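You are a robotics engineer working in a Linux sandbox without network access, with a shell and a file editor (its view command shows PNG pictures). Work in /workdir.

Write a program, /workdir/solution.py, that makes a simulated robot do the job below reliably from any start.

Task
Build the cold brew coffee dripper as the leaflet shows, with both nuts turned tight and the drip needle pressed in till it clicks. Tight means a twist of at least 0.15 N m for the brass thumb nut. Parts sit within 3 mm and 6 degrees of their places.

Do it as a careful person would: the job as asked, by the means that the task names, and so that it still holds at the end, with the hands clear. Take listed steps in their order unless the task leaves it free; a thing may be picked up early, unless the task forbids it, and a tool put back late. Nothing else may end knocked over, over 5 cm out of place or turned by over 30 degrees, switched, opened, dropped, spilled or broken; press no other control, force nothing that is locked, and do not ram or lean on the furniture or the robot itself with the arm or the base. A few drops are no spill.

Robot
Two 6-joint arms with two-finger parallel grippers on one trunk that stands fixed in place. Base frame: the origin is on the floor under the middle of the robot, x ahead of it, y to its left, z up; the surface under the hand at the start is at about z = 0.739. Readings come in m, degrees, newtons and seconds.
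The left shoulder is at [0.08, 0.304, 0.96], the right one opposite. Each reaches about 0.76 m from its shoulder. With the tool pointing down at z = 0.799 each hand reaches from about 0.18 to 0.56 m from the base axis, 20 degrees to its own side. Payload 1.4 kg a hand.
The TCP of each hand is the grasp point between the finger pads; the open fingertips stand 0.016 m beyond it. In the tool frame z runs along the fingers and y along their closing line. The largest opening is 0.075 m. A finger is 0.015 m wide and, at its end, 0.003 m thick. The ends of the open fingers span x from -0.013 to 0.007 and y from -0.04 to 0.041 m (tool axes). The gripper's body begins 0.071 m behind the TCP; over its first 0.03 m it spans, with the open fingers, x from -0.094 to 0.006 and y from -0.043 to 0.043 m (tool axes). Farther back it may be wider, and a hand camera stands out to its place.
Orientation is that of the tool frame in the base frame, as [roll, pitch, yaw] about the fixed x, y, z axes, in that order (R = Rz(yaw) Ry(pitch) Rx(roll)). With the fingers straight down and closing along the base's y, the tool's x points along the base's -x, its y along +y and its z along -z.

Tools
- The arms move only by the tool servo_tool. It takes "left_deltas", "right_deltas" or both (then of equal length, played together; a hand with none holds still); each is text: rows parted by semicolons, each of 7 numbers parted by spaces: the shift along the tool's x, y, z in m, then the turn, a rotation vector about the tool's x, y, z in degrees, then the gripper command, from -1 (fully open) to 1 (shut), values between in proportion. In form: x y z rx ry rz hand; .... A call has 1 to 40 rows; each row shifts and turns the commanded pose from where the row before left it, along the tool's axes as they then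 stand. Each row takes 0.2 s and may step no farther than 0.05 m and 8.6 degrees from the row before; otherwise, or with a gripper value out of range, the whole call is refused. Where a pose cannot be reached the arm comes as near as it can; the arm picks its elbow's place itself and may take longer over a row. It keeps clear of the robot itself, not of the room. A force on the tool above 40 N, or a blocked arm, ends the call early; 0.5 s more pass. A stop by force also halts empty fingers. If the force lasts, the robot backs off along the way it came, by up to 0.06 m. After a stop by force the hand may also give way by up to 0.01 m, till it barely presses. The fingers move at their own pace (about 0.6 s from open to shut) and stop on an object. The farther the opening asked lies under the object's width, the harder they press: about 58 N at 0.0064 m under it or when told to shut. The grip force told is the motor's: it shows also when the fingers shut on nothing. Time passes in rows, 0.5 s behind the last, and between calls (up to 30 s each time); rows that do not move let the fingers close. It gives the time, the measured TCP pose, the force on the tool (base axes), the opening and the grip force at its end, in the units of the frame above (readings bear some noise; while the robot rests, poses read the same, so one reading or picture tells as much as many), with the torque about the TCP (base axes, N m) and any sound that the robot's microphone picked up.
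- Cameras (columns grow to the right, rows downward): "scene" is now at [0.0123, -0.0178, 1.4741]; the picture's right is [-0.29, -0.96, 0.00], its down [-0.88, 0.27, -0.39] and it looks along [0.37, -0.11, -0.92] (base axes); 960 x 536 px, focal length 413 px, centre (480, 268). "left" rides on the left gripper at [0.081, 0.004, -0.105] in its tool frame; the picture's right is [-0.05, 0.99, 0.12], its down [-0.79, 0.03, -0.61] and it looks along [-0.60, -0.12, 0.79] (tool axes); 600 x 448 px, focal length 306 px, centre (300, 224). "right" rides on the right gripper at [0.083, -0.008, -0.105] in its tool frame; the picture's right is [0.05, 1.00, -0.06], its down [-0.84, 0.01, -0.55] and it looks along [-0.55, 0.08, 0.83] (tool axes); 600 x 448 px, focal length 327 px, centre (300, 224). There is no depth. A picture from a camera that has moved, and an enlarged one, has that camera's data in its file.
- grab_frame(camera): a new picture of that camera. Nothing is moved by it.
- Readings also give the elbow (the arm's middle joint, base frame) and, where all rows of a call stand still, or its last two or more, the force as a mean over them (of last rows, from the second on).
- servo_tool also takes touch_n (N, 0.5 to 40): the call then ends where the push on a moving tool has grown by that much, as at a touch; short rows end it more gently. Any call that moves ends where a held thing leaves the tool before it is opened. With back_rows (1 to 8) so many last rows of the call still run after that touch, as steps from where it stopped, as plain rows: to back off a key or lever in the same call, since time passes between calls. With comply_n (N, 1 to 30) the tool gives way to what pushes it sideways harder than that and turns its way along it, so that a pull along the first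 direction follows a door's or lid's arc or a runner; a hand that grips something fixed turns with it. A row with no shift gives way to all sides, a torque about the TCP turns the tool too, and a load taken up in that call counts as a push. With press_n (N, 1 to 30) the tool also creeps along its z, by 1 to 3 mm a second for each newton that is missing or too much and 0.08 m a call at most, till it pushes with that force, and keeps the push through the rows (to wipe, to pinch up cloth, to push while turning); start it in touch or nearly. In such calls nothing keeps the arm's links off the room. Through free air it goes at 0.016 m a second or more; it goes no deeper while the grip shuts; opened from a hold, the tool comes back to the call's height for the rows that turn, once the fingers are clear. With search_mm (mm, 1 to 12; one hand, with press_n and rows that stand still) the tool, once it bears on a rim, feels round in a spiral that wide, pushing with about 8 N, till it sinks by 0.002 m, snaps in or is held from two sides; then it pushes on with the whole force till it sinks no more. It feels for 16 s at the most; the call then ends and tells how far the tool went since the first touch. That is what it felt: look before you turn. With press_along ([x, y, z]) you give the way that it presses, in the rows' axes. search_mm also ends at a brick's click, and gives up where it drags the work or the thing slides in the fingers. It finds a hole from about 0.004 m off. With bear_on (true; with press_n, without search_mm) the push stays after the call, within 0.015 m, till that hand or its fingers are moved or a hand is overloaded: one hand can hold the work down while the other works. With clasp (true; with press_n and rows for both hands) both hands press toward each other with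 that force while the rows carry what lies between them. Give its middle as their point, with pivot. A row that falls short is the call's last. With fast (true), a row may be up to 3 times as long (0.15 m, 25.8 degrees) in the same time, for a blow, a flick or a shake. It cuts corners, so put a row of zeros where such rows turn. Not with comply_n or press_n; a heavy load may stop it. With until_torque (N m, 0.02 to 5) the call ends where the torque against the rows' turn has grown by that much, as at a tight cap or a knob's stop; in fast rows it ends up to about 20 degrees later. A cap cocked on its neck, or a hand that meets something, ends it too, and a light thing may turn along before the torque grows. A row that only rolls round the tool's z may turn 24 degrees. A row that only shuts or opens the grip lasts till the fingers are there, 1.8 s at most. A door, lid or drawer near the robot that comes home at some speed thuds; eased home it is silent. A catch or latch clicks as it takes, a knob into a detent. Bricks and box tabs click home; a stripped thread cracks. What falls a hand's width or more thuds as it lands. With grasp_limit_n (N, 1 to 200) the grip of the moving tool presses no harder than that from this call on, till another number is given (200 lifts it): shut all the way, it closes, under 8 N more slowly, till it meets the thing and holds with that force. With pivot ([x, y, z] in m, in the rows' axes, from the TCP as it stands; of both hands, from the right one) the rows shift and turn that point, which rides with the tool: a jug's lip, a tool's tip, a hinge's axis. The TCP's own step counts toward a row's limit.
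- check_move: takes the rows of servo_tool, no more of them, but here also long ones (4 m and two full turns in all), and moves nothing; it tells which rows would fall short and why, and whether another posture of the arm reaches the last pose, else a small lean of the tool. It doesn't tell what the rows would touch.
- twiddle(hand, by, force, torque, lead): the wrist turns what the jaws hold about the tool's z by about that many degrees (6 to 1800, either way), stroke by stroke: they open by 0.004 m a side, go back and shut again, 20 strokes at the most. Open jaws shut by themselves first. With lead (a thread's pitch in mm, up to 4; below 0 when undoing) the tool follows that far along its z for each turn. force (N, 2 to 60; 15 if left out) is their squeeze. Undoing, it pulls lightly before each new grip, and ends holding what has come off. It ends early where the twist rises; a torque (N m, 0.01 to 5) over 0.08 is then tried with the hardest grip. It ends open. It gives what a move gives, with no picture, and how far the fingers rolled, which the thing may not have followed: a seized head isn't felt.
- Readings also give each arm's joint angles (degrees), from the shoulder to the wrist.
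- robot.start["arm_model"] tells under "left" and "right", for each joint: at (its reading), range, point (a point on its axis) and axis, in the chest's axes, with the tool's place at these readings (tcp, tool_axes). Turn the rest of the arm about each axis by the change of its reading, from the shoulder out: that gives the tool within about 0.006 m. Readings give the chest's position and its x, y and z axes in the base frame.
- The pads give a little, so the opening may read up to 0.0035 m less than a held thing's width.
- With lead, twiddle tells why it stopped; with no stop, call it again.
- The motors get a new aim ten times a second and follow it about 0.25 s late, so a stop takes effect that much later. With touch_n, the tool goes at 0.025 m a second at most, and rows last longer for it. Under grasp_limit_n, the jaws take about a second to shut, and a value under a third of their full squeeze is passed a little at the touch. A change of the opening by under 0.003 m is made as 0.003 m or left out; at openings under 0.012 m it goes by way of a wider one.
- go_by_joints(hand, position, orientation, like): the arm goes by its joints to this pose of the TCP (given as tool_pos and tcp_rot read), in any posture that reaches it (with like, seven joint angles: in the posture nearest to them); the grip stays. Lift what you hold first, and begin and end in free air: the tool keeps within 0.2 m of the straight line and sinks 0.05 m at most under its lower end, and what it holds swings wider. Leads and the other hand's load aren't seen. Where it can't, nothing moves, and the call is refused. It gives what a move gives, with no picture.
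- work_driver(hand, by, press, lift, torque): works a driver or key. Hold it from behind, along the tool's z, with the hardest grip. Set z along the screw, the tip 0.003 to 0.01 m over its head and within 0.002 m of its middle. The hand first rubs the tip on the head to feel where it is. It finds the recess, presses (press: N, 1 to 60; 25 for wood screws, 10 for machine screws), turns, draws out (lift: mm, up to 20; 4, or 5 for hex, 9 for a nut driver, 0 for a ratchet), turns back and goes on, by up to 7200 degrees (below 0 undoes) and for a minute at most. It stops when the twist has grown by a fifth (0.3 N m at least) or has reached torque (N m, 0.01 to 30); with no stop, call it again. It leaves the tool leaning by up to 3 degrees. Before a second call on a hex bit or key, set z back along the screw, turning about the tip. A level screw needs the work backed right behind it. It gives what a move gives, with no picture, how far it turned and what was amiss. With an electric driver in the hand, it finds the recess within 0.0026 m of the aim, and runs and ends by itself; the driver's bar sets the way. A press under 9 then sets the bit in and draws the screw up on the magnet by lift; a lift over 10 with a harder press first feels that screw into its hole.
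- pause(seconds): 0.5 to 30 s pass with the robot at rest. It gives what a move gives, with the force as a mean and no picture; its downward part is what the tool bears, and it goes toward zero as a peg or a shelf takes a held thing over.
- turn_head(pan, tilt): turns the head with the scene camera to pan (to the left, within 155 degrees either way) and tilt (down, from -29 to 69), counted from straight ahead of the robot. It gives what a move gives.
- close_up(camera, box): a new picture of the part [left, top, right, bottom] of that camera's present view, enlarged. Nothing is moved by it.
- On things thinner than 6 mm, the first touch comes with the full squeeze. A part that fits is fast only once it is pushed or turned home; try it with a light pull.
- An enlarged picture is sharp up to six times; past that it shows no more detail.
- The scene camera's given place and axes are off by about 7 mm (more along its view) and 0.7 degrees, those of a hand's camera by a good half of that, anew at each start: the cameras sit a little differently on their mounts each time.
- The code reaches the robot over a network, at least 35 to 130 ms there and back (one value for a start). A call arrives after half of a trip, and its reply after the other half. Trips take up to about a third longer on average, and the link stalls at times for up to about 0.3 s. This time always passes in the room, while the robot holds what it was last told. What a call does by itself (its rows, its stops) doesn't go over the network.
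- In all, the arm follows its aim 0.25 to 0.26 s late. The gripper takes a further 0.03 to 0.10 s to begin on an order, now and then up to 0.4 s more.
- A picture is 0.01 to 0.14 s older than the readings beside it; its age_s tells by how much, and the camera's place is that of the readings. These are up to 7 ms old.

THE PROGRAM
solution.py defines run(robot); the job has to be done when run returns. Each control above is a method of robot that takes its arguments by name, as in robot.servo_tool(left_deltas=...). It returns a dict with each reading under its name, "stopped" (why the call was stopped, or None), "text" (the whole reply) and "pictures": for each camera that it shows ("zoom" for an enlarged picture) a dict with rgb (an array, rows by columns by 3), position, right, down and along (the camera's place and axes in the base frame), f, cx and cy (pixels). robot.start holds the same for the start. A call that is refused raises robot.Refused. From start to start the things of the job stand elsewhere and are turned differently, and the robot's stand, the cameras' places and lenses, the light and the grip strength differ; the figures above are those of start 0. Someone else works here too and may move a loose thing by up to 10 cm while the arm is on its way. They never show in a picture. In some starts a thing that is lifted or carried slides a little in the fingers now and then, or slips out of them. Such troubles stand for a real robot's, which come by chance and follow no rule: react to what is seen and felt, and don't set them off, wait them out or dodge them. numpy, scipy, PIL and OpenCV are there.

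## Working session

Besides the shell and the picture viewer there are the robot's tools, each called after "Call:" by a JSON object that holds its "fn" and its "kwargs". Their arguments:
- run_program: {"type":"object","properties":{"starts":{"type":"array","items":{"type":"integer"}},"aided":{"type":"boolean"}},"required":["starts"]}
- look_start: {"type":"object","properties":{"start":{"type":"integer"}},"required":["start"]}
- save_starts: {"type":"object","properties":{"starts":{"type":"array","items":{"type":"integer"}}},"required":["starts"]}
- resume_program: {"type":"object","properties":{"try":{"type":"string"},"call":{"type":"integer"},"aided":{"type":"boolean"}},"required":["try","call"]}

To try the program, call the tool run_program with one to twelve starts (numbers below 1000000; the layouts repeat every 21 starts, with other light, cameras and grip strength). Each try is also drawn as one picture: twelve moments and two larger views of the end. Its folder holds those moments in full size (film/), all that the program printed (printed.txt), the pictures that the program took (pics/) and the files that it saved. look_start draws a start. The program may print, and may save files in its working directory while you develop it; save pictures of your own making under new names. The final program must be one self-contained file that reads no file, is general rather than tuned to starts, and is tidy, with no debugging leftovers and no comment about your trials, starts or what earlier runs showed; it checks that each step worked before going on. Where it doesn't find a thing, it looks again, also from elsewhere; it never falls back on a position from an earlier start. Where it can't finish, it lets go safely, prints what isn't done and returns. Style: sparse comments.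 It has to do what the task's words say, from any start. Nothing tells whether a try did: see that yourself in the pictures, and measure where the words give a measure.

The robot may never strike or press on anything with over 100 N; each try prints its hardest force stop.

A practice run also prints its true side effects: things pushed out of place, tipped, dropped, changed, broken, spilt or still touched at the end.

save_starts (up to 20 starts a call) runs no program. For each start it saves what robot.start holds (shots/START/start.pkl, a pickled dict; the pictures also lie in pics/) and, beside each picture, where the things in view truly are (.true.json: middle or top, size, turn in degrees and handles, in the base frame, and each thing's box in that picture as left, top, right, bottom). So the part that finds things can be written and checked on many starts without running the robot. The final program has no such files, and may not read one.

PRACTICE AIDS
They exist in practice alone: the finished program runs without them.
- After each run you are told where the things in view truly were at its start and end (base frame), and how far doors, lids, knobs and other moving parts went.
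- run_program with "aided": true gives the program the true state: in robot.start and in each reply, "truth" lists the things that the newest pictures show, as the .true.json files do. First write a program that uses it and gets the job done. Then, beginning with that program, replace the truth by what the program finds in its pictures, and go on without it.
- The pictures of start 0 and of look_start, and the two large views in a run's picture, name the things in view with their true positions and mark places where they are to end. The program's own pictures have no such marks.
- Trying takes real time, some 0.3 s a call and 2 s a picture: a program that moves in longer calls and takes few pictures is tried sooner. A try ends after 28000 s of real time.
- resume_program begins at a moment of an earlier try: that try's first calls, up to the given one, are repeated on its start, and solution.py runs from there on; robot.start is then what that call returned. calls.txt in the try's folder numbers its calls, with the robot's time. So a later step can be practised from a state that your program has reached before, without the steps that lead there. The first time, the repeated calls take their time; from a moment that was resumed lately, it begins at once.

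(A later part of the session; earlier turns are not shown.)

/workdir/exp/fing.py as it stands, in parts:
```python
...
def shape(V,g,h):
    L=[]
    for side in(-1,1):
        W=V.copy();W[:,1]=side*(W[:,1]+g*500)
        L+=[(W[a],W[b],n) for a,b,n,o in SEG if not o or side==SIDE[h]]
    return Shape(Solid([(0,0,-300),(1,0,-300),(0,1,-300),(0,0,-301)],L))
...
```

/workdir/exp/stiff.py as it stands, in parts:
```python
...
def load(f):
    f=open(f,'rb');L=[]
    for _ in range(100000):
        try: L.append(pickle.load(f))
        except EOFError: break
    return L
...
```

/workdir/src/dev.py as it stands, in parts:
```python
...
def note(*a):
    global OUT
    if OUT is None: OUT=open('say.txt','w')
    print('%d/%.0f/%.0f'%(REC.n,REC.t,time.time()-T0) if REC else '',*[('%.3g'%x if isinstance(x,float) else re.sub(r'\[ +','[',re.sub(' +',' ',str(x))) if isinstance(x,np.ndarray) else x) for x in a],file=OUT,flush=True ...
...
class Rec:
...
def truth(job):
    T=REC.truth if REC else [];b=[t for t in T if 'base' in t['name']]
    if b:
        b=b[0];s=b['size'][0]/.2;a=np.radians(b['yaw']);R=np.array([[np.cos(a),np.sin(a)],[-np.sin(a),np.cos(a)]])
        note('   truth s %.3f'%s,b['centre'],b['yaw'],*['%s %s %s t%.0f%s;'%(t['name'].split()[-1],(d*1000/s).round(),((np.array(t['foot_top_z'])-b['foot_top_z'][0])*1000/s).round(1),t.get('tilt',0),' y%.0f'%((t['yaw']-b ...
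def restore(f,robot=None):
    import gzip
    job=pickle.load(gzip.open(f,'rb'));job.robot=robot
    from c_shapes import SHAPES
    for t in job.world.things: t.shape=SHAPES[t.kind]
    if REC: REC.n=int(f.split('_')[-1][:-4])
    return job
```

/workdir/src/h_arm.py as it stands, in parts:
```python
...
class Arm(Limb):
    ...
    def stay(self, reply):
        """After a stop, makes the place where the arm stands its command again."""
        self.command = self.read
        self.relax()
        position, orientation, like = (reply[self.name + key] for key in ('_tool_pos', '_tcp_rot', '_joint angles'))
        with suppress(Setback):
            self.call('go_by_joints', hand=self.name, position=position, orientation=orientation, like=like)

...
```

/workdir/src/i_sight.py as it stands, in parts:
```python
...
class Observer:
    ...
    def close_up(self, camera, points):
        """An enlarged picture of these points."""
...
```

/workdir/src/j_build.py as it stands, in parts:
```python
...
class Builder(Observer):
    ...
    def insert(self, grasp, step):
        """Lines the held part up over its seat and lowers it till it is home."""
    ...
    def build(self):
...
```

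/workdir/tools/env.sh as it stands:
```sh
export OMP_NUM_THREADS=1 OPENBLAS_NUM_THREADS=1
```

```bash
cd /workdir && cat src/c_shapes.py src/d_fit.py
```

```text
from b_kin import *


# ---------------------------------------------------------------- shapes

SLACK = 0.05 * MM


class Wall:
    """A convex outline, scaled along an upward profile of (size, height) corners in mm."""

    def __init__(self, outline, profile, centre=(0, 0), sharp=False):
        self.round = outline is None
        if self.round:
            a = np.arange(48) * np.pi / 24
            outline = np.c_[np.cos(a), np.sin(a)]
        self.outline = np.asarray(outline, float)
        self.profile = np.array(profile, float) * MM
        self.centre = np.array(centre, float) * MM
        self.sharp = sharp
        self.sides = np.roll(self.outline, -1, 0) - self.outline
        self.normals = unit(self.sides[:, ::-1] * (1, -1))
        self.offsets = np.sum(self.normals * self.outline, 1)

    def sizes_at(self, z):
        for (a, z0), (b, z1) in zip(self.profile, self.profile[1:]):
            if z0 < z < z1:
                return a, b
        return None

    def loop(self, size, z, step):
        ends = np.cumsum(np.linalg.norm(self.sides, axis=1))
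        count = 4 * max(6, int(ends[-1] * size / step / 4))
        at = (np.arange(count) + 0.5) * ends[-1] / count
        k = np.searchsorted(ends, at)
        along = unit(self.sides[k])
        xy = (self.outline[k] + self.sides[k] - along * (ends[k] - at)[:, None]) * size + self.centre
        return np.c_[xy, np.full(count, z), along, np.zeros(count)]

    def uprights(self, eye, step):
        """Upright edges: a sharp outline's corners, or else the two contours seen from the eye."""
        found = []
        to_eye = eye[:2] - self.centre
        for (a, z0), (b, z1) in zip(self.profile, self.profile[1:]):
            if z1 - z0 < 2.5 * MM:
                continue
            if self.sharp:
                spots = self.outline
            elif self.round:
                cos = (a + (b - a) * (eye[2] - z0) / (z1 - z0)) / (norm(to_eye) + 1e-9)
                if abs(cos) > 0.97:
                    continue
                angles = np.arctan2(to_eye[1], to_eye[0]) + np.arccos(cos) * np.array([-1, 1])
                spots = np.c_[np.cos(angles), np.sin(angles)]
            else:
                facing = self.normals @ to_eye > self.offsets * a
                spots = self.outline[facing != np.roll(facing, 1)]
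            count = max(2, int((z1 - z0) / step))
            t = (np.arange(count)[:, None] + 0.5) / count
            for spot in spots:
                low, high = np.r_[spot * a + self.centre, z0], np.r_[spot * b + self.centre, z1]
                found.append(np.c_[low + t * (high - low), np.tile(unit(high - low), (count, 1))])
        return found

    def outside(self, xy, size):
        """Signed distance of points from the outline."""
        if self.round:
            return np.linalg.norm(xy - self.centre, axis=-1) - size
        return np.max((xy - self.centre) @ self.normals.T - self.offsets * size, -1)

    def clip(self, start, way, size):
        """The stretch of each line that runs inside the outline."""
        start = start - self.centre
        if not self.round:
            return clip_planes(start, way, self.normals, self.offsets * size - SLACK)
        a, b = np.sum(way * way, 1) + 1e-15, np.sum(start * way, 1)
        root = b * b - a * (np.sum(start * start, 1) - (size - SLACK) ** 2)
        half = np.where(root > 0, np.sqrt(np.abs(root)), -1.0)
        return (-b - half) / a, (-b + half) / a


def clip_planes(start, way, normals, offsets):
    rate = way @ normals.T
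    rate[np.abs(rate) < 1e-12] = 1e-12
    t = (offsets - start @ normals.T) / rate
    return np.where(rate < 0, t, -np.inf).max(1), np.where(rate > 0, t, np.inf).min(1)


class Piece:
    """One outer wall less the walls of its holes."""

    def __init__(self, outer, *holes, clear=False, rings=(), step=2 * MM):
        self.outer, self.clear, self.step = outer, clear, step
        self.walls = (outer,) + holes
        loops = [w.loop(size, z, step) for w in self.walls for size, z in w.profile]
        loops += [outer.loop(outer.profile[-1, 0], z * MM, 2 * step) for z in rings]
        self.loops = np.vstack(loops)
        self.corners = np.vstack([np.c_[outer.outline * size + outer.centre, np.full(len(outer.outline), z)]
                                  for size, z in outer.profile])
        levels = np.unique(np.concatenate([w.profile[:, 1] for w in self.walls]))
        self.slabs = []
        for z0, z1 in zip(levels, levels[1:]):
            z = (z0 + z1) / 2
            self.slabs.append((z0, z1, outer.sizes_at(z), [(h, h.sizes_at(z)) for h in holes if h.sizes_at(z)]))

    def edges(self, eye):
        return np.vstack([self.loops] + [e for w in self.walls for e in w.uprights(eye, self.step)])

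    def hides(self, P, eye):
        hidden = np.zeros(len(P), bool)
        way = eye - P
        way[np.abs(way[:, 2]) < 1e-9, 2] = 1e-9
        for z0, z1, sizes, holes in () if self.clear else self.slabs:
            ta, tb = (z0 + SLACK - P[:, 2]) / way[:, 2], (z1 - SLACK - P[:, 2]) / way[:, 2]
            t0, t1 = self.outer.clip(P[:, :2], way[:, :2], min(sizes))
            t0 = np.maximum(np.maximum(t0, np.minimum(ta, tb)), 0)
            t1 = np.minimum(np.minimum(t1, np.maximum(ta, tb)), 1)
            k = np.flatnonzero((t1 > t0) & ~hidden)
            for hole, widths in holes:
                if len(k):
                    ends = [hole.outside(P[k, :2] + t[k, None] * way[k, :2], max(widths)) for t in (t0, t1)]
                    k = k[np.maximum(*ends) > SLACK]
            hidden[k] = True
        return hidden

    def distance(self, P):
        nearest = np.full(len(P), np.inf)
        for z0, z1, sizes, holes in self.slabs:
            aside = self.outer.outside(P[:, :2], max(sizes))
            for hole, widths in holes:
                aside = np.maximum(aside, -hole.outside(P[:, :2], min(widths)))
            above = np.maximum(z0 - P[:, 2], P[:, 2] - z1)
            nearest = np.minimum(nearest, np.where((aside > 0) & (above > 0), np.hypot(aside, above), np.maximum(aside, above)))
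        return nearest


class Solid:
    """The convex hull of corners in mm, with those of its edges that show well."""

    def __init__(self, corners, lines=()):
        self.corners = np.array(corners, float) * MM
        planes = np.unique(ConvexHull(self.corners).equations.round(7), axis=0)
        self.normals, self.offsets = planes[:, :3], -planes[:, 3]
        rows = [np.zeros((0, 6))]
        for a, b, count in lines:
            a, b, t = np.multiply(a, MM), np.multiply(b, MM), (np.arange(count)[:, None] + 0.5) / count
            rows.append(np.c_[a + t * (b - a), np.tile(unit(b - a), (count, 1))])
        self.lines = np.vstack(rows)

    def edges(self, eye):
        return self.lines

    def hides(self, P, eye):
        t0, t1 = clip_planes(P, eye - P, self.normals, self.offsets - SLACK)
        return np.minimum(t1, 1) > np.maximum(t0, 0)

    def distance(self, P):
        return np.max(P @ self.normals.T - self.offsets, 1)


class Balls:
    def __init__(self, balls):
        self.centres, self.radii = balls[:, :3], balls[:, 3]
        self.corners = np.vstack([self.centres + np.outer(self.radii, 1.8 * d) for d in np.r_[np.eye(3), -np.eye(3)]])

    def hides(self, P, eye):
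        way, to = P - eye, self.centres - eye
        length = np.linalg.norm(way, axis=1, keepdims=True)
        along = way @ to.T / length
        return np.any((np.sum(to * to, 1) - along ** 2 < self.radii ** 2) & (along > 0) & (along < length), 1)

    def distance(self, P):
        return np.min(np.linalg.norm(P[:, None] - self.centres, axis=2) - self.radii, 1)


class Shape:
    """A union of pieces, with its origin in the middle of its foot."""

    def __init__(self, *pieces):
        self.pieces = pieces
        self.corners = np.vstack([p.corners for p in pieces])
        self.low, self.high = self.corners.min(0), self.corners.max(0)
        self.height = self.high[2]
        self.radius = np.linalg.norm(self.corners[:, :2], axis=1).max()
        self.middle = (self.low + self.high) / 2
        self.reach = np.linalg.norm(self.corners - self.middle, axis=1).max()

    def edges(self, eye):
        """Rows of point and direction along every edge."""
        return np.vstack([p.edges(eye) for p in self.pieces])

    def hides(self, P, eye):
        way, to = unit(P - eye), self.middle - eye
        near = np.flatnonzero(to @ to - (way @ to) ** 2 < self.reach ** 2)
        hidden = np.zeros(len(P), bool)
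        for piece in self.pieces if len(near) else ():
            hidden[near] |= piece.hides(P[near], eye)
        return hidden

    def distance(self, P):
        return np.min([p.distance(P) for p in self.pieces], 0)

    @cached_property
    def skin(self):
        """Points spread over the surface."""
        counts = np.minimum(np.ceil((self.high - self.low) / (1.5 * MM)).astype(int) + 1, 70)
        axes = [np.linspace(a, b, n) for a, b, n in zip(self.low, self.high, counts)]
        P = np.stack(np.meshgrid(*axes), -1).reshape(-1, 3)
        P = P[np.random.default_rng(0).permutation(len(P))[:30000]]
        inner = np.all([self.distance(P + d * 1.6 * MM) < 1e-6 for d in np.r_[np.eye(3), -np.eye(3)]], 0)
        P = np.vstack([self.corners, P[(self.distance(P) < 1e-6) & ~inner]])
        return P[np.unique(np.round(P / (10 * MM)), axis=0, return_index=True)[1]]


def turned(*profile):
    return Wall(None, profile)


def square(*profile, x=0):
    return Wall([(1, -1), (1, 1), (-1, 1), (-1, -1)], profile, (x, 0), sharp=True)


def block(length, width, height, y=0):
    outline = np.array([(1, -1), (1, 1), (-1, 1), (-1, -1)]) * (length / 2, width / 2)
    return Piece(Wall(outline, [(1, 0), (1, height)], (0, y), sharp=True), step=4 * MM)


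def plate(discs, height, facets):
    a = np.arange(facets) * 2 * np.pi / facets
    points = np.vstack([np.c_[x + r * np.cos(a), y + r * np.sin(a)] for x, y, r in discs])
    return Wall(points[ConvexHull(points).vertices], [(1, 0), (1, height)])


def leaning_sheet(lean):
    def at(y, up):
        return up * np.sin(lean), y, up * np.cos(lean)

    lines = [(at(-220, up), at(220, up), 50) for up in (0, 312)] + [(at(y, 0), at(y, 312), 40) for y in (-220, 220)]
    lines += [(at(-211, up), at(211, up), 30) for up in (9, 99, 189, 279)]
    lines += [(at(70.3 * k, 99), at(70.3 * k, 279), 14) for k in range(-3, 4)]
    return Solid([p for y in (-220, 220) for p in (at(y, 0), at(y, 312), (175, y, 0))], lines)


SPAN = 72
SHAPES = {
    'base': Shape(Piece(plate([(x, y, 14) for x in (-86, 86) for y in (-48, 48)], 26, 16),
                        turned((30.5, 12), (30.5, 25), (31.5, 26)),
                        *[square((6.3, 12), (6.3, 25), (7.3, 26), x=x) for x in (-SPAN, SPAN)], step=3 * MM)),
    'shelf': Shape(Piece(plate([(0, 0, 36), (SPAN, 0, 17), (-SPAN, 0, 17)], 10, 24),
                         turned((22.5, 0), (22.5, 9), (23.5, 10)),
                         *[square((6.4, 0), (6.4, 9), (7.4, 10), x=x) for x in (-SPAN, SPAN)], step=3 * MM)),
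    'cup': Shape(Piece(turned((29, 0), (30, 1), (30, 31.8)), turned((26.6, 4), (26.6, 31), (27.6, 31.8)))),
    'beaker': Shape(Piece(turned((24.2, 0), (26, 2), (26, 84.7)), turned((23, 4), (23, 84.7)),
                          clear=True, rings=(35, 47, 59, 71))),
    'funnel': Shape(Piece(turned((20.4, 0), (22.4, 2), (22.4, 8), (28, 8), (28, 22.7)),
                          turned((2.7, 0), (2.7, 3), (19.2, 3), (19.2, 11), (25, 15), (25.3, 22.7)))),
    'long': Shape(Piece(square((5, 0), (6, 1), (6, 13), (11, 13), (11, 132), (6, 132), (6, 154), (5, 155)), step=3 * MM)),
    'amber': Shape(Piece(turned((20.2, 0), (22, 2), (22, 28), (27, 28), (27, 62.7)),
                         turned((18.8, 4), (18.8, 31), (24, 34), (24, 62.7)), clear=True)),
    'filter': Shape(Piece(turned((17, 0), (18, 1), (18, 4), (2, 4), (2, 37), (6, 39), (6, 49), (5, 50)))),
    'dish': Shape(Piece(turned((22, 0), (23.4, 1.5), (23.4, 6), (28, 6), (28, 17.7)),
                        turned((20.3, 2.6), (20.3, 9), (25.6, 12), (25.6, 17.7)))),
    'short': Shape(Piece(square((11, 0), (11, 70), (6, 70), (6, 77.5), (5, 78.7))),
                   Piece(turned((3, 78.7), (3, 89), (2, 90)))),
    'nut': Shape(Piece(turned((12.2, 0), (12.2, 11), (9, 15.3)), step=1.5 * MM)),
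    'flask': Shape(Piece(turned((20.2, 0), (22, 2), (22, 22), (30, 22), (30, 76.6)),
                         turned((19, 3), (19, 25), (27, 28), (27, 76.6)), clear=True, rings=(35.7, 46, 56.5, 67)),
                   Piece(turned((7.8, 3), (7.8, 16)), turned((3, 3), (3, 12), (6, 16)))),
    'needle': Shape(Piece(turned((1, 0), (2.5, 2.5), (2.5, 80), (6.3, 80), (6.3, 98), (4.4, 100)))),
    'lid': Shape(Piece(turned((24.8, 0), (26.4, 1.6), (26.4, 6), (30, 6), (30, 15), (29, 16)),
                       turned((9.2, 0), (7.7, 1.4), (7.7, 16)))),
    'rack': Shape(block(220, 60, 18)),
    'rest': Shape(block(190, 11, 15.3, -42), block(190, 11, 15.3, 42), block(11, 73, 6)),
    'leaflet': Shape(leaning_sheet(33 * DEG)),
}
from c_body import *


# ---------------------------------------------------------------- fitting shapes to pictures

OPPONENT = np.array([[0.3, 0.5, 0.2], [0.9, -0.9, 0.0], [0.35, 0.35, -0.7]], np.float32)


def sample(image, uv):
    uv = uv.astype(np.float32)
    return cv2.remap(image, uv[..., 0], uv[..., 1], cv2.INTER_LINEAR, borderMode=cv2.BORDER_REPLICATE)


def edge_strength(slope, light):
    contrast = (slope / (0.8 + 0.012 * light)) ** 2
    return contrast / (1 + contrast)


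class Picture:
    def __init__(self, data, camera=None):
        self.camera = camera
        self.rgb = np.asarray(data['rgb'], np.uint8)
        self.f = float(data['f'])
        self.centre = np.array([data['cx'], data['cy']]) - 0.5
        self.size = np.array(self.rgb.shape[1::-1])
        U, _, V = np.linalg.svd(np.c_[data['right'], data['down'], data['along']])
        self.told = frame(data['position'], U @ V)

    def project(self, P):
        return self.centre + self.f * P[..., :2] / np.maximum(P[..., 2:], 1e-4)

    def ray(self, uv):
        xy = (np.asarray(uv, float) - self.centre) / self.f
        return np.concatenate([xy, np.ones(xy.shape[:-1] + (1,))], -1)

    def shows(self, P, border=3):
        uv = self.project(P)
        return (P[..., 2] > 0.01) & np.all((uv > border) & (uv < self.size - 1 - border), -1)

    @cached_property
    def tones(self):
        return cv2.GaussianBlur(cv2.transform(self.rgb.astype(np.float32), OPPONENT), (0, 0), 0.6)

    @cached_property
    def hues(self):
        """Logarithms of brightness, redness and blueness at half size."""
        small = cv2.pyrDown(self.rgb).astype(np.float32)
        return cv2.transform(np.log(small + 8), np.array([[1 / 3, 1 / 3, 1 / 3], [1, -1, 0], [0, -1, 1]]))

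    @cached_property
    def pyramid(self):
        """Edge strength in eight directions, max-pooled to five resolutions."""
        gx = cv2.Sobel(self.tones, -1, 1, 0, scale=0.125)
        gy = cv2.Sobel(self.tones, -1, 0, 1, scale=0.125)
        add = np.ones((1, 3))
        a = cv2.GaussianBlur(cv2.transform(gx * gx - gy * gy, add), (0, 0), 1.0)
        b = cv2.GaussianBlur(cv2.transform(2 * gx * gy, add), (0, 0), 1.0)
        power, angle = cv2.cartToPolar(a, b)
        crest = power / (cv2.dilate(power, np.ones((3, 3))) + 1e-6)
        strength = edge_strength(0.7 * np.sqrt(power), cv2.blur(self.tones[..., 0], (7, 7))) * crest
        layers, levels = [], []
        for k in range(8):
            off = np.abs(np.abs(angle - np.float32(k * np.pi / 4)) - np.float32(np.pi))
            layers.append((255 * strength * np.clip((off - 2.1) / 0.5, 0, 1)).astype(np.uint8))
        for _ in range(5):
            levels.append(np.array([cv2.GaussianBlur(m, (3, 3), 0.7) for m in layers]))
            layers = [cv2.dilate(m, np.ones((3, 3)))[::2, ::2] for m in layers]
        return levels

    def strength(self, uv, normal, level):
        """Edge strength, from 0 to 1, across the normals at these pixels."""
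        maps = self.pyramid[level]
        way = np.round(np.arctan2(normal[..., 1], normal[..., 0]) * 8 / np.pi).astype(int) % 8
        cell = (uv / 2 ** level + 0.5).astype(np.int32)
        u, v = np.clip(cell[..., 0], 0, maps.shape[2] - 1), np.clip(cell[..., 1], 0, maps.shape[1] - 1)
        return maps[way, v, u] * np.float32(1 / 255)

    def crossings(self, uv, normal, reach):
        """Offsets and strengths of the edges that cross each normal."""
        steps = np.arange(-reach - 2, reach + 3)
        line = uv[:, None] + steps[:, None] * normal[:, None]
        along = normal[:, None, ::-1] * (1, -1)
        tones = sum(sample(self.tones, line + k * along) for k in (-3, -1.5, 0, 1.5, 3)) / 5
        slope = np.linalg.norm(tones[:, 2:] - tones[:, :-2], axis=2) / 2
        left, mid, right = slope[:, :-2], slope[:, 1:-1], slope[:, 2:]
        peak = (mid > left) & (mid >= right)
        fine = np.where(peak, 0.5 * (right - left) / (np.abs(2 * mid - left - right) + 1e-6), 0)
        return steps[2:-2] + fine, edge_strength(mid, tones[:, 2:-2, 0]) * peak


def stitch(whole, tiles):
    """One picture out of enlarged parts of the whole view, with that view's exposure."""
    f = tiles[0]['f']
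    corners = [-f / t['f'] * np.array([t['cx'], t['cy']]) for t in tiles]
    origin = np.min(corners, 0)
    ends = [c - origin + f / t['f'] * np.array(t['rgb'].shape[1::-1]) for t, c in zip(tiles, corners)]
    rgb = np.zeros((*np.max(ends, 0).astype(int)[::-1], 3), np.uint8)
    for t, corner in zip(tiles, corners):
        part, shrink = np.asarray(t['rgb'], np.uint8), whole['f'] / t['f']
        u, v = np.maximum(corner * whole['f'] / f + (whole['cx'], whole['cy']), 0).round().astype(int)
        same = whole['rgb'][v:v + round(part.shape[0] * shrink), u:u + round(part.shape[1] * shrink)]
        part = cv2.transform(part, np.diag(same.mean((0, 1)) / part.mean((0, 1))))
        cv2.warpAffine(part, np.c_[f / t['f'] * np.eye(2), corner - origin], rgb.shape[1::-1],
                       rgb, cv2.INTER_CUBIC, cv2.BORDER_TRANSPARENT)
    return dict(tiles[0], rgb=rgb, cx=-origin[0], cy=-origin[1])


def unhidden(P, blockers):
    """Which points the camera sees past the blockers, each a shape and the transform from the camera into it."""
    seen = np.ones(len(P), bool)
    for shape, back in blockers:
        if seen.any():
            seen[seen] = ~shape.hides(apply(back, P[seen]), back[:3, 3])
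    return seen


class Trace:
    """The visible edge points of one shape in one picture."""

    def __init__(self, picture, view, index, shape, A, blockers):
        self.picture, self.view, self.index = picture, view, index
        edges = shape.edges(np.linalg.inv(A)[:3, 3])
        edges = edges[picture.shows(apply(A, edges[:, :3]))]
        self.edges = edges[unhidden(apply(A, edges[:, :3]), blockers)]
        self.points = np.c_[self.edges[:, :3], np.ones(len(self.edges))]
        self.support = np.zeros(len(self.edges))

    def place(self, A, slopes):
        P = self.points @ A[:3].T
        self.depth = np.maximum(P[:, 2], 0.01)
        self.uv = self.picture.project(P)
        along = unit(self.picture.project(P + 1e-4 * self.edges[:, 3:] @ A[:3, :3].T) - self.uv)
        self.normal = along[:, ::-1] * (1, -1)
        dP = np.einsum('kij,nj->nik', slopes[:, :3], self.points)
        z = self.depth[:, None, None]
        self.motion = self.picture.f * (dP[:, :2] - P[:, :2, None] * dP[:, 2:] / z) / z
        self.across = np.einsum('ni,nik->nk', self.normal, self.motion)


class Fit:
    """Finds the parameters, each of unit variance about zero, that lay shapes' edges on those of pictures.

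    views holds each picture with its blockers; model(x) gives for each the shapes' transforms into its camera.
    """

    def __init__(self, views, shapes, model, count):
        self.views, self.shapes, self.model, self.x = views, shapes, model, np.zeros(count)
        self.information = np.eye(count)
        self.slopes = (np.array([model(0.01 * e) for e in np.eye(count)]) - model(self.x)) * 100
        self.retrace()

    def retrace(self):
        self.traces = []
        for v, ((picture, blockers), places) in enumerate(zip(self.views, self.model(self.x))):
            blockers = list(zip(self.shapes, np.linalg.inv(places))) + blockers
            traces = [Trace(picture, v, k, shape, places[k], blockers) for k, shape in enumerate(self.shapes)]
            self.traces += [t for t in traces if len(t.edges) > 3]
        self.place()

    def place(self):
        places = self.model(self.x)
        for t in self.traces:
            t.place(places[t.view, t.index], self.slopes[:, t.view, t.index])

    def search(self, rng, swarm=700):
        """Coarse-to-fine random search within the prior."""
        if not self.traces:
            return self
        thin = max(1, sum(len(t.uv) for t in self.traces) // 500)
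        picks = [slice(None, None, min(thin, 1 + len(t.uv) // 60)) for t in self.traces]
        across = np.vstack([t.across[k] for t, k in zip(self.traces, picks)])
        gain, axes = np.linalg.eigh(across.T @ across / len(across))
        if gain.sum() < 1.5:
            return self
        top = int(np.clip(np.ceil(np.log2(np.sqrt(gain.sum()) / 3 + 1e-3)), 0, 4))
        X = 1.3 * rng.standard_normal((2 * swarm, len(self.x)))
        X[0] = self.x
        X = self.x + (X - self.x) @ (axes * (gain > 0.05)) @ axes.T
        for level in np.repeat(np.arange(top, -1, -1), 2):
            score = -0.004 * len(across) * np.sum(X ** 2, 1)
            moves = (X - self.x).astype(np.float32)
            for t, k in zip(self.traces, picks):
                uv = np.tensordot(moves, t.motion[k].astype(np.float32), (1, 2)) + t.uv[k].astype(np.float32)
                score += t.picture.strength(uv, t.normal[k], level).sum(1)
            best = X[np.argsort(-score)[:swarm // 14]]
            spread = 0.7 * (gain > 0.05) / np.sqrt(1 + np.maximum(gain, 0) / 4.0 ** level)
            X = np.repeat(best, 13, 0)
            X = np.vstack([best, X + (rng.standard_normal(X.shape) * spread) @ axes.T])
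        self.x = best[0]
        self.retrace()
        return self

    def refine(self, widths=(2.5, 1.8, 1.2, 0.9, 0.8)):
        """Gauss-Newton steps toward softly assigned edges, with a shrinking tolerance in pixels."""
        for width in widths:
            found = [t.picture.crossings(t.uv, t.normal, int(3 * width + 2)) for t in self.traces]
            step = np.zeros(len(self.x))
            for _ in range(4):
                H, g = np.eye(len(self.x)), -self.x
                for t, (offset, strength) in zip(self.traces, found):
                    miss = offset - (t.across @ step)[:, None]
                    near = strength * np.exp(-0.5 * (miss / width) ** 2)
                    total = near.sum(1) + 1e-9
                    aim = (near * offset).sum(1) / total
                    weight = total / (total + 0.25) / (1.0 + (0.4 * MM * t.picture.f / t.depth) ** 2)
                    H = H + t.across.T @ (weight[:, None] * t.across)
                    g = g + t.across.T @ (weight * aim)
                    t.support = (strength * np.exp(-0.5 * (miss / 1.2) ** 2)).max(1)
                step = np.linalg.solve(H, g)
            self.x, self.information = self.x + step, H
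            self.place()
        return self

    def support(self, index=None, view=None):
        """How much of the visible outline lies on edges, and how many points that is of."""
        parts = [t.support for t in self.traces if index in (None, t.index) and view in (None, t.view)]
        if not parts:
            return 0.0, 0
        points = np.concatenate(parts)
        return float(points.mean()), len(points)
```

```bash
cd /workdir && cat src/a_geom.py src/b_kin.py src/c_body.py exp/mock.py
```

```text
from collections import namedtuple
from contextlib import suppress
from copy import copy
from functools import cached_property, lru_cache, partial
from itertools import islice

import cv2
import numpy as np
from scipy.spatial import ConvexHull

UP = np.array([0.0, 0.0, 1.0])
DEG = np.pi / 180
MM = 0.001


# ---------------------------------------------------------------- geometry

def unit(v):
    return v / (np.linalg.norm(v, axis=-1, keepdims=True) + 1e-12)


def norm(v):
    return float(np.linalg.norm(v))


def rot(vec):
    return cv2.Rodrigues(np.asarray(vec, float))[0]


def rotvec(R):
    w = np.array([R[2, 1] - R[1, 2], R[0, 2] - R[2, 0], R[1, 0] - R[0, 1]]) / 2
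    sin, cos = norm(w), (np.trace(R) - 1) / 2
    if cos < -0.99:
        return cv2.Rodrigues(np.ascontiguousarray(R))[0].ravel()
    return w * (np.arctan2(sin, cos) / sin if sin > 1e-9 else 1.0)


def about(k, a):
    i, j = (k + 1) % 3, (k + 2) % 3
    R = np.zeros(np.shape(a) + (3, 3))
    R[..., k, k], R[..., i, i], R[..., j, i] = 1, np.cos(a), np.sin(a)
    R[..., j, j], R[..., i, j] = R[..., i, i], -R[..., j, i]
    return R


rx, ry, rz = (partial(about, k) for k in range(3))


def frame(p=(0, 0, 0), R=np.eye(3)):
    p = np.asarray(p, float)
    T = np.zeros((p.shape[:-1] or R.shape[:-2]) + (4, 4))
    T[..., :3, :3], T[..., :3, 3], T[..., 3, 3] = R, p, 1
    return T


def inv(T):
    return frame(-T[:3, :3].T @ T[:3, 3], T[:3, :3].T)


def apply(T, P):
    return np.asarray(P, float) @ T[:3, :3].T + T[:3, 3]


def shifted(T, d):
    return frame(T[..., :3, 3] + d, T[..., :3, :3])


def raised(T, h):
    return shifted(T, UP * h)


def blend(A, B, t):
    turn = rotvec(A[:3, :3].T @ B[:3, :3])
    return frame(A[:3, 3] + t * (B[:3, 3] - A[:3, 3]), A[:3, :3] @ rot(t * turn))


def gap_between(A, B):
    return norm(A[:3, 3] - B[:3, 3]), norm(rotvec(A[:3, :3].T @ B[:3, :3]))


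def wrap(a, period=2 * np.pi):
    return (a + period / 2) % period - period / 2


def yaw_of(T):
    return float(np.arctan2(T[1, 0], T[0, 0]))


def tilt_of(T):
    return float(np.arccos(np.clip(T[2, 2], -1, 1)))


def heading(a):
    return np.array([np.cos(a), np.sin(a), 0.0])


def twist(v):
    return frame(v[:3], rot(v[3:6]))


def scaled(s):
    return np.diag([s, s, s, 1.0])


def note(*a):  # DEV
    import dev  # DEV
    dev.note(*a)  # DEV
from a_geom import *


# ---------------------------------------------------------------- kinematics

SIDE = {'left': 1, 'right': -1}
TOOL_DOWN = np.diag([-1.0, 1.0, -1.0])
WRIST_TO_TCP = np.array([0.044, 0.0, 0.1663])
UPPER_ARM, FOREARM, FOREARM_RISE = 0.264, np.hypot(0.245, 0.06), np.arctan2(0.06, 0.245)
JOINT_LOW = np.array([-140, -88, 15, -88, -88, -118]) * DEG
JOINT_HIGH = np.array([140, 118, 175, 88, 88, 118]) * DEG


def shoulder(hand):
    return np.array([0.06, 0.3 * SIDE[hand], 0.96])


def bearing(hand, p):
    d = np.asarray(p)[:2] - shoulder(hand)[:2]
    return float(np.arctan2(d[1], d[0]))


def tool_axes(yaw, lean):
    """Fingers leaning from straight down toward the heading `yaw`, closing line level."""
    return rz(yaw) @ ry(-lean) @ TOOL_DOWN


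def chain(hand, q):
    """Tool pose, and a point on and the direction of each joint's axis; q may be a stack of postures."""
    q = np.moveaxis(q, -1, 0)
    Z = rz(q[0])
    lift = shoulder(hand) + 0.02 * Z[..., 0]
    elbow = lift + UPPER_ARM * (Z @ ry(q[1]))[..., 2]
    bend = elbow + Z @ ry(q[1] + q[2] - np.pi / 2) @ (0.245, 0, 0.06)
    B = Z @ ry(q[1] + q[2] + q[3] - np.pi)
    wrist = bend - 0.074 * B[..., 2]
    R = B @ rx(q[4]) @ rz(q[5]) @ TOOL_DOWN
    points = np.stack([lift - 0.02 * Z[..., 0], lift, elbow, bend, wrist, wrist], -2)
    axes = np.stack([Z[..., 2], Z[..., 1], Z[..., 1], Z[..., 1], B[..., 0], -R[..., 2]], -2)
    return frame(wrist + R @ WRIST_TO_TCP, R), points, axes


def forward(hand, q):
    return chain(hand, q)[0]


def inverse(hand, T):
    """Elbow-up joint angles; out of reach, they lie beyond the joints' ends."""
    R = T[..., :3, :3]
    x, y, z = np.moveaxis(T[..., :3, 3] - R @ WRIST_TO_TCP - shoulder(hand), -1, 0)
    q1 = np.arctan2(y, x)
    M = rz(-q1) @ R @ TOOL_DOWN
    pitch = np.arctan2(M[..., 0, 2], M[..., 2, 2])
    q5 = -np.arcsin(np.clip(M[..., 1, 2], -1, 1))
    q6 = np.arctan2(M[..., 1, 0], M[..., 1, 1])
    out = np.hypot(x, y) - 0.02 + 0.074 * np.sin(pitch)
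    up = z + 0.074 * np.cos(pitch)
    cos = (out ** 2 + up ** 2 - UPPER_ARM ** 2 - FOREARM ** 2) / (2 * UPPER_ARM * FOREARM)
    fold = np.arccos(np.clip(cos, -1, 1))
    q2 = np.arctan2(out, up) - np.arctan2(FOREARM * np.sin(fold), UPPER_ARM + FOREARM * np.cos(fold))
    q3 = fold + FOREARM_RISE
    return np.stack([q1, q2, q3, pitch + np.pi - q2 - q3, q5, q6], -1)


def leeway(q):
    """How far the joints are from their ends; a nearly straight elbow counts threefold."""
    return np.min(np.minimum((q - JOINT_LOW) / (1, 1, 3, 1, 1, 1), JOINT_HIGH - q), -1)
from c_shapes import *


# ---------------------------------------------------------------- the robot's own body

OPEN = 0.075
FINGER_FRONT = 5.3
# Sections of a finger in mm: z, x of its back edge, y of its inner and of its outer face.
FINGER = np.array([(16, -7, 0, 3.2), (2, -19.3, 0, 5.8), (-10, -30.2, 0.3, 8), (-21.6, -40.8, 1, 12.5),
                   (-39.7, -60, 2.2, 19.7), (-54, -96, 3.2, 24.5), (-64, -96, 3.5, 24.5)])
FINGER_LINES = [((5.3, 3.4, 15.2), (5.4, 7.9, -10.2), 14), ((5.4, 7.9, -10.2), (6.1, 22.8, -47.5), 16),
                ((-7.7, 0.4, 14.8), (-16.7, 0.3, 4.8), 4), ((-16.7, 0.3, 4.8), (-44.4, 2.2, -25.5), 16),
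                ((5.5, 0.6, 16.3), (5.6, 1.8, 16.4), 3), ((4, 3.8, -52.8), (-12, 3.8, -52.8), 6)]
CROSSBAR = ((7.3, -30, -63.9), (6.1, -15, -62.6), 8)


def finger_shape(side):
    def section(z, back, inner, outer):
        return [(x, side * y, z) for x in (FINGER_FRONT + 0.7, back - 0.7) for y in (inner - 0.3, outer + 0.7)]
    return Shape(*[Solid(section(*FINGER[a]) + section(*FINGER[b])) for a, b in ((0, 2), (2, 4), (4, 5), (5, 6))])


def finger_outline(hand, gap):
    """The edges of both fingers that the hand's own camera sees."""
    lines = []
    for side in (-1, 1):
        for a, b, count in FINGER_LINES + [CROSSBAR] * (side == SIDE[hand]):
            lines.append((*[(x, side * (y + gap / 2 / MM), z) for x, y, z in (a, b)], count))
    return Shape(Solid(CARRIAGE.corners / MM - (0, 0, 10), lines))


FINGERS = {side: finger_shape(side) for side in (-1, 1)}
CARRIAGE = Shape(Solid([(x, y, z) for x in (-94, 6) for y in (-62, 62) for z in (-92, -63)]))


@lru_cache(None)
def hand_balls(gap_mm):
    """Centres and radii of balls that fill the gripper, in the tool frame."""
    balls = []
    for z in (15, 11, 6, 0, -7, -15, -24, -34, -44, -55):
        back, inner, outer = (np.interp(-z, -FINGER[:, 0], FINGER[:, k]) for k in (1, 2, 3))
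        r = (outer - inner) / 2
        for x in np.linspace(FINGER_FRONT - r, back + r, 2 + int((FINGER_FRONT - back - 2 * r) / max(6, 1.3 * r))):
            balls += [(x, side * (gap_mm / 2 + inner + r), z, r) for side in (-1, 1)]
    balls += [(x, y, -78, 16) for x in (-80, -56, -32, -8) for y in (-36, -12, 12, 36)]
    balls += [(-44, 0, z, 31) for z in (-110, -140, -170, -195)] + [(-70, 0, -102, 22)]
    return np.array(balls) * MM


FINGER_BALLS, LINK_BALLS = len(hand_balls(0)) - 21, 12


def camera_balls(mount):
    """Balls that fill a hand camera and its stalk, in the tool frame."""
    housing = mount[:3, 3] - 0.028 * mount[:3, 2]
    stalk = np.linspace((-0.012, 0, -0.127), housing, 10)[:-1]
    return np.vstack([np.c_[stalk, np.full(len(stalk), 0.008)], np.r_[housing, 0.02]])


def with_radii(centres, radii):
    return np.concatenate([centres, np.broadcast_to(radii, centres.shape[:-1])[..., None]], -1)


def link_balls(points, axes):
    """Balls that fill the wrist, the forearm and the upper arm."""
    lift, elbow, bend, wrist = np.moveaxis(points, -2, 0)[1:5]
    centres = np.stack([wrist + 0.06 * axes[..., 4, :], (bend + wrist) / 2 + 0.04 * axes[..., 4, :],
                        *np.linspace(bend, elbow, 7), *np.linspace(elbow, lift, 6)[1:4]], -2)
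    return with_radii(centres, np.r_[0.038, 0.04, np.full(10, 0.046)])


def moved_balls(T, balls):
    return with_radii(balls[:, :3] @ np.swapaxes(T[..., :3, :3], -1, -2) + T[..., None, :3, 3], balls[:, 3])
"""Kinematic stand-in for the robot, with perfect sight: tests planning and routing."""
import sys; sys.path[:0]=['/workdir/exp','/workdir/tools','/workdir/src']
from mkw import *
from j_build import *
import dev,time,traceback
from scipy.spatial.transform import Rotation
class Fake:
    def __init__(s,w):
        s.w=w;s.T={h:a.read.copy() for h,a in w.arms.items()};s.g={h:.075 for h in SIDE};s.t=0;s.n=0;s.job=None;s.low=9
    def reply(s):
        r=dict(stopped=None,text='click' if max(abs(a.trim[1]) for a in s.w.arms.values())>.002 else '')
        for h in SIDE: r.update({h+'_tool_pos':s.T[h][:3,3].copy(),h+'_tcp_rot':Rotation.from_matrix(s.T[h][:3,:3]).as_euler('xyz',degrees=True),h+'_finger_gap':s.g[h],h+'_contact_force':[0,0,0],h+'_ft_torque':[0,0,0],h+'_joint angles':0})
        return r
    def servo_tool(s,**kw):
        s.n+=1;s.t+=.6
        if kw.get('grasp_limit_n')==12: return dict(s.reply(),stopped='torque')
        for h in SIDE:
            for row in kw[h+'_deltas'].split(';') if h+'_deltas' in kw else ():
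                v=np.array(row.split(),float);assert norm(v[:3])<=.05 and norm(v[3:6])<=8.6*(3 if kw.get('fast') else 1) and abs(v[6])<=1
                s.T[h]=s.T[h]@frame(v[:3],rot(v[3:6]*DEG));s.g[h]=(1-v[6])*.0375;s.t+=.2
                if v[6]==1:
                    t=s.w.arms[h].load or min(s.w.known(),key=lambda t:9*(t.kind not in GRIPS)+t.shape.distance(apply(np.linalg.inv(t.place())@s.T[h],[(0,y,.014) for y in (-.004,0,.004)])).min())
                    s.g[h]=GRIPS[t.kind][0]*MM*s.w.scale-.001
        return s.reply()
    def go_by_joints(s,**kw): return s.reply()
    class Refused(Exception): pass
    def pause(s,**kw): return s.reply()
class Mock(Builder):
    def __init__(s,lay):
        w=s.world=true_world(lay);s.robot=Fake(w);s.arms=list(w.arms.values());s.heard=''
        for a in s.arms: a.__class__=Arm;a.connect(s.call)
        s.begin()
    def pictures(s,*a): return []
    def sight(s,*a,**k): return True
    def review(s,*a,**k): return True
Arm.twisting=property(lambda s:.3)
def one(lay):
    dev.OUT=open(f'/tmp/mock_{lay}.txt','w');dev.checkpoint=lambda j:None;t0=time.time();j=Mock(lay);e=''
    try: j.build()
    except Setback as x: e=str(x)
    except Exception: e=traceback.format_exc()[-700:]
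    txt=open(f'/tmp/mock_{lay}.txt').read().splitlines()
    return '%d built %d sim %.0f calls %d cpu %.0f %s'%(lay,len(j.built),j.robot.t,j.robot.n,time.time()-t0,e)+''.join('\n      '+l for l in txt if l.startswith(' plan') and 'False' not in l or 'etback' in l)
if __name__=='__main__':
    from multiprocessing import Pool
    with Pool(2) as P:
        for r in P.imap(one,[int(a) for a in sys.argv[1:]] or range(21)): print(r,flush=True)
```

```bash
cd /workdir
cat > solution.py <<'E'
import sys; sys.path.insert(0,'/workdir/src')
from j_build import *
import dev, traceback
def run(robot):
  dev.LIMIT=1200
  try:
    job=dev.restore('/workdir/runs/020_start2/state_331.pkl',dev.Rec(robot));job.tight=job.world.all('nut');job.built+=job.tight
    for a in job.arms: a.stay(robot.start)
    job.build();job.close_up('scene',job.built[-1].corners);dev.truth(job)
  except Exception: note(traceback.format_exc())
E
sed -i "s/for t in T if t is not b and np.all/for t in T[::-1] if t is not b and np.all/" src/dev.py
```

```text
(no output)
```

Call:
{"fn": "resume_program", "kwargs": {"try": "020_start2", "call": 331, "aided": true}}

```text
start 2: the program ran to its end; ended at 559 s after 65 calls; force stops 0; side effects: ct needle is still touched; picture: runs/028_start2/film.png
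truly, at the start (base frame, m): dripper base middle [0.36, 0.052, 0.757], turned -87.0 degrees; long post middle [0.605, 0.218, 0.829], turned 86.0 degrees; short post middle [0.608, 0.171, 0.809], turned -4.0 degrees; long post middle [0.601, 0.265, 0.829], turned -90.0 degrees; short post middle [0.612, 0.124, 0.809], turned 6.0 degrees; dripper shelf middle [0.358, -0.154, 0.766], turned -166.0 degrees; dripper shelf middle [0.379, -0.271, 0.766], turned -161.0 degrees; cork cup middle [0.558, -0.26, 0.76], turned -155.0 degrees; coffee beaker middle [0.438, 0.294, 0.787], turned 84.0 degrees; beaker funnel middle [0.558, -0.421, 0.755], turned -98.0 degrees; amber grounds glass middle [0.333, 0.206, 0.776], turned -107.0 degrees; steel filter middle [0.551, 0.413, 0.769], turned -80.0 degrees; shower dish middle [0.537, 0.046, 0.753], turned 113.0 degrees; blue water flask middle [0.516, -0.147, 0.783], turned -97.0 degrees; flask lid middle [0.327, 0.409, 0.752], turned -162.0 degrees; brass thumb nut middle [0.407, -0.47, 0.752], turned -122.0 degrees
truly, at the end (base frame, m): dripper base middle [0.36, 0.052, 0.757], turned -87.0 degrees; long post middle [0.357, 0.125, 0.836], turned 93.0 degrees; short post middle [0.365, -0.022, 0.948], turned -87.0 degrees; long post middle [0.364, -0.022, 0.836], turned -177.0 degrees; short post middle [0.359, 0.125, 0.948], turned 3.0 degrees; dripper shelf middle [0.364, 0.052, 0.978], turned -87.0 degrees; dripper shelf middle [0.361, 0.052, 0.897], turned -87.0 degrees; cork cup middle [0.36, 0.052, 0.772], turned -110.0 degrees; coffee beaker middle [0.359, 0.052, 0.803], turned 45.0 degrees; beaker funnel middle [0.359, 0.053, 0.85], turned -35.0 degrees; amber grounds glass middle [0.361, 0.052, 0.905],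 turned 158.0 degrees; steel filter middle [0.361, 0.051, 0.903], turned -132.0 degrees; shower dish middle [0.361, 0.051, 0.94], turned 117.0 degrees; blue water flask middle [0.368, 0.05, 1.022], turned -66.0 degrees; flask lid middle [0.327, 0.409, 0.752], turned -162.0 degrees; brass thumb nut middle [0.407, -0.47, 0.752], turned -122.0 degrees
```

```bash
cd /workdir && grep -v -E 'settle' runs/028*/say.txt | cut -c1-260
```

```text
333/459/2 == checkpoint 14 s 1.0184 table 0.7463 real 2 cpu 0 {'go_by_joints': 1}
333/459/2    truth s 1.020 [0.36, 0.052, 0.757] -87 dish [1. 2.] [184.3 202. ] t0; filter [0. 1.] [130.4 180.4] t0; glass [0. 1.] [126.5 190.2] t0; funnel [-1. -1.] [ 92.2 115.7] t0; beaker [-0. -1.] [ 15.7 101. ] t0; cup [0. 0.] [11.8 44.1] t0; shelf [0. 1.] 
333/459/2 plan flask 0.747 right lean 31 spot False
336/465/10     sight#1 flask 0.79 0.59/1044 0.60/681 z2 3 d [-0.58 -0.3 -1.53]
340/473/17  gap 60.5 61.1 [-0.68 0.22 0.16]
344/479/28     sight#2 shelf,short,short,dish,shelf 0.75 0.75/668 0.73/1118 z2 8 d [-0.47 -0.4 -0.77]
344/479/29     sight#3 flask 0.77 0.57/1008 0.61/514 z2 3 d [0.68 0.35 -0.27]
348/483/38     sight#4 shelf,short,short,dish,shelf 0.73 0.70 0.71/737 0.72/1099 z2 17 d [0.54 -0.86 1.62]
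348/483/38     sight#5 flask 0.79 0.58/996 0.62/500 z2 5 d [-0.09 0.15 0.02]
348/483/38   lined up [-2.7 -2.19 22.34] 1.17
351/486/48     sight#6 shelf,short,short,dish,shelf 0.74 0.72/733 0.73/1104 z2 7 d [-0.53 -0.43 -0.88]
351/486/48     sight#7 flask 0.77 0.74 0.57/1006 0.61/485 z2 12 d [-0.09 -0.08 -0.16]
351/486/48   lined up [-1.01 -0.15 26.27] 0.232
352/488/55   down 18.5 [-0.68 0.59 18.07] [5.6 7.5 3. ]
353/490/60   down 11.5 [-0.7 0.42 11.22] [4.2 6.5 2.9]
354/491/66   down 4.5 [-0.62 0.21 3.98] [5.5 7.2 2.6]
355/493/73   down -1.5 [0.49 0.92 1.37] [3.4 4.4 6.3]
359/497/83     sight#8 shelf,short,short,dish,shelf 0.73 0.71 0.73/790 0.72/995 z2 8 d [-0.75 -0.76 -0.53]
359/497/83     sight#9 flask 0.85 0.63/814 0.65/512 z2 6 d [0.09 0.38 0.62]
359/497/83   seated True [0.09 0.4 0.49] 0.221
359/497/83 == checkpoint 15 s 1.0185 table 0.7461 real 83 cpu 5 {'go_by_joints': 1, 'servo_tool': 69, 'close_up': 8}
359/497/83    truth s 1.020 [0.36, 0.052, 0.757] -87 flask [0. 0.] [212.7 289.2] t0; dish [1. 2.] [183.3 202. ] t0; filter [0. 1.] [130.4 180.4] t0; glass [0. 1.] [126.5 189.2] t0; funnel [-1. -1.] [ 92.2 115.7] t0; beaker [-0. -1.] [ 15.7 101. ] t0; cup [0. 0
359/497/83 plan needle 3.38 left lean 37 spot False
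363/508/94     sight#10 needle 0.57 0.54 0.52/133 0.70/89 z2 5 d [-0.71 -0.28 -0.89]
367/514/100  gap 12.1 12.8 [-2.5 -0.68 0.44]
371/522/113     sight#11 flask,shelf,short,short,dish 0.83 0.77/86 0.72/1842 z2 4 d [0.14 0.28 -0.25]
371/522/113     sight#12 needle 0.67 0.63 0.60 0.54/117 0.89/90 z2 9 d [-3.71 3.55 -0.77]
375/527/124     sight#13 flask,shelf,short,short,dish 0.80 0.66/814 0.71/1698 z2 4 d [-0.08 0.17 -0.2 ]
375/527/124     sight#14 needle 0.56 0.54 0.50 0.55/120 0.66/55 z2 4 d [-0.16 -0.13 -0.17]
375/527/124   lined up [-1.82 0.51 17.97] 0.238
378/529/129     sight#15 flask,shelf,short,short,dish 0.80 0.65/810 0.71/1759 z2 3 d [0.28 0.59 0.19]
378/529/129     sight#16 needle 0.56 0.54 0.54 0.56/119 0.65/55 z2 2 d [-0.04 0.09 0.15]
378/529/129   lined up [-0.9 0.18 18.87] 0.173
379/532/133   down 10.5 [0.04 0.48 10.46] [4.5 -4.4 3.6]
380/534/140   down 3.5 [0.36 0.77 4.01] [4. -4. 4.2]
381/535/151   down -1.5 [6.17 -0.24 3.56] [3.5 -1.6 7.9]
382/536/164   pressed 4 [4.89 1.03 3.04] [-1.1 2. 2.3] [0. 0.21 0.21 2.8 0.01 0.01]
383/538/179   pressed 8 [2.11 2.11 1.89] [-1.9 2.7 7. ] [0. 0.42 0.42 5.13 0.11 0.07]
384/540/190   pressed 12 [0.26 2.96 1.1 ] [0.8 -1.6 12.7] [0. 0.63 0.63 7.05 0.44 -0.15]
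385/541/202 SOUND heard: snap
385/541/202   pressed 16 [-1.1 4.26 -0.65] [1.4 -1.5 15. ] [0. 0.85 0.85 8.85 0.88 -0.39]
386/543/214   pressed 20 [-1.72 4.87 -1.2 ] [1. -2.1 17.2] [0. 1.06 1.06 10.65 1.16 -0.65]
387/544/225   pressed 24 [-2.22 6.27 -3.02] [-0.3 -2. 17. ] [0. 1.27 1.27 12.46 1.42 -0.82]
388/546/237   pressed 28 [-2.93 7.31 -5.1 ] [0.6 -4.3 18.3] [0. 1.48 1.48 14.27 1.52 -1. ]
389/548/248   pressed 32 [-4.04 8.52 -7.98] [2.6 -3.2 20. ] [0. 1.69 1.69 16.08 1.54 -1.21]
393/555/304     sight#17 flask,shelf,short,short,dish 0.53 0.58 0.55 0.46/405 0.55/1842 z2 9 d [0.43 0.75 -0.08]
393/555/304     sight#18 needle 0.46 0.44 0.44 0.49/119 0.48/33 z2 3 d [0.03 -0. 0. ]
393/555/304   lined up [25.47 -11.8 30.55] 5.58
396/558/317     sight#19 flask,shelf,short,short,dish 0.48 0.48 0.46 0.43/643 0.45/1807 z2 12 d [0.8 -0.53 -0.29]
396/558/317 Traceback (most recent call last):
  File "solution.py", line 9, in run
    job.build();job.close_up('scene',job.built[-1].corners);dev.truth(job)
    ~~~~~~~~~^^
  File "/workdir/src/j_build.py", line 369, in build
    self.fit_part(STEPS[len(self.built)])
    ~~~~~~~~~~~~~^^^^^^^^^^^^^^^^^^^^^^^^
  File "/workdir/src/j_build.py", line 357, in fit_part
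    self.insert(leaving, step)
    ~~~~~~~~~~~^^^^^^^^^^^^^^^
  File "/workdir/src/j_build.py", line 292, in insert
    line_up(aside)
    ~~~~~~~^^^^^^^
  File "/workdir/src/j_build.py", line 274, in line_up
    self.look_at_work(arm, step)
    ~~~~~~~~~~~~~~~~~^^^^^^^^^^^
  File "/workdir/src/j_build.py", line 255, in look_at_work
    raise Setback("the dripper isn't where it was")
h_arm.Setback: the dripper isn't where it was
```

```bash
cd /workdir && . tools/env.sh && cat tools/mont.py | head -20; python - <<'E'
import cv2,numpy as np
ims=[cv2.imread('runs/028_start2/ov_%03d.jpg'%k) for k in (10,12,16)]
w=max(i.shape[1] for i in ims)
cv2.imwrite('/tmp/m.png',np.vstack([np.pad(i,((0,0),(0,w-i.shape[1]),(0,0))) for i in ims]))
import sys;sys.path.insert(0,'exp')
from stiff import *
L=load('runs/028_start2/log.pkl')
for n,name,kw,d in L:
    if n==385: print(d['text']); print([k for k in d])
E
```

```text
import sys
from PIL import Image, ImageDraw
def mont(files, out, cols=2, scale=1.0, label=True):
    ims=[Image.open(f).convert('RGB') if isinstance(f,str) else Image.fromarray(f) for f in files]
    w=int(max(i.width for i in ims)*scale); h=int(max(i.height for i in ims)*scale)
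    rows=(len(ims)+cols-1)//cols
    W=Image.new('RGB',(w*cols,h*rows))
    for k,i in enumerate(ims):
        if scale!=1: i=i.resize((int(i.width*scale),int(i.height*scale)),Image.LANCZOS)
        W.paste(i,((k%cols)*w,(k//cols)*h))
        if label and isinstance(files[k],str): ImageDraw.Draw(W).text(((k%cols)*w+3,(k//cols)*h+3),'/'.join(files[k].replace('/pics','').split('/')[-2:]),fill=(255,0,0))
    W.save(out)
if __name__=='__main__':
    mont(sys.argv[4:], sys.argv[1], int(sys.argv[2]), float(sys.argv[3]))
time_s: 541.2
left_tool_pos: [0.3567, 0.0585, 1.0608]
left_tcp_rot: [-178.2, 38.2, 145.5]
left_contact_force: [1.4, -1.5, 15.0]
left_mean force: [0.8, -1.06, 15.08]
left_ft_torque: [0.02, 0.03, 0.02]
left_finger_gap: 0.0121
left_grip_force: 51.2
left_joint angles: [39.2, 0.3, 0.0, 91.4, 50.0, 91.1, 3.7]
left_elbow: [0.077, 0.2861, 1.224]
right_tool_pos: [0.1729, -0.5421, 1.0136]
right_tcp_rot: [179.9, 5.9, 112.2]
right_contact_force: [2.3, -4.9, 2.8]
right_mean force: [2.57, -4.93, 2.74]
right_ft_torque: [-0.05, 0.06, 0.01]
right_finger_gap: 0.0745
right_grip_force: 0.1
right_joint angles: [-65.3, 3.5, 0.0, 92.6, 78.0, 90.2, 2.5]
right_elbow: [0.0751, -0.3329, 1.2241]
left joints allow a turn about the tool's z of: [120.0, -120.0]
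chest position: [-0.0002, -0.0001, 0.96]
chest axes: [[1.0, 0.0, 0.0002], [0.0, 1.0, 0.0001], [-0.0002, -0.0001, 1.0]]
head pan, tilt: [0.0, 55.9]
heard: snap
['stopped', 'text', 'time_s', 'left_tool_pos', 'left_tcp_rot', 'left_contact_force', 'left_mean force', 'left_ft_torque', 'left_finger_gap', 'left_grip_force', 'left_joint angles', 'left_elbow', 'right_tool_pos', 'right_tcp_rot', 'right_contact_force', 'right_mean force', 'right_ft_torque', 'right_finger_gap', 'right_grip_force', 'right_joint angles', 'right_elbow', "left joints allow a turn about the tool's z of", 'chest position', 'chest axes', 'head pan, tilt', 'heard', 'truth', 'real', 'took', 'pictures']
```

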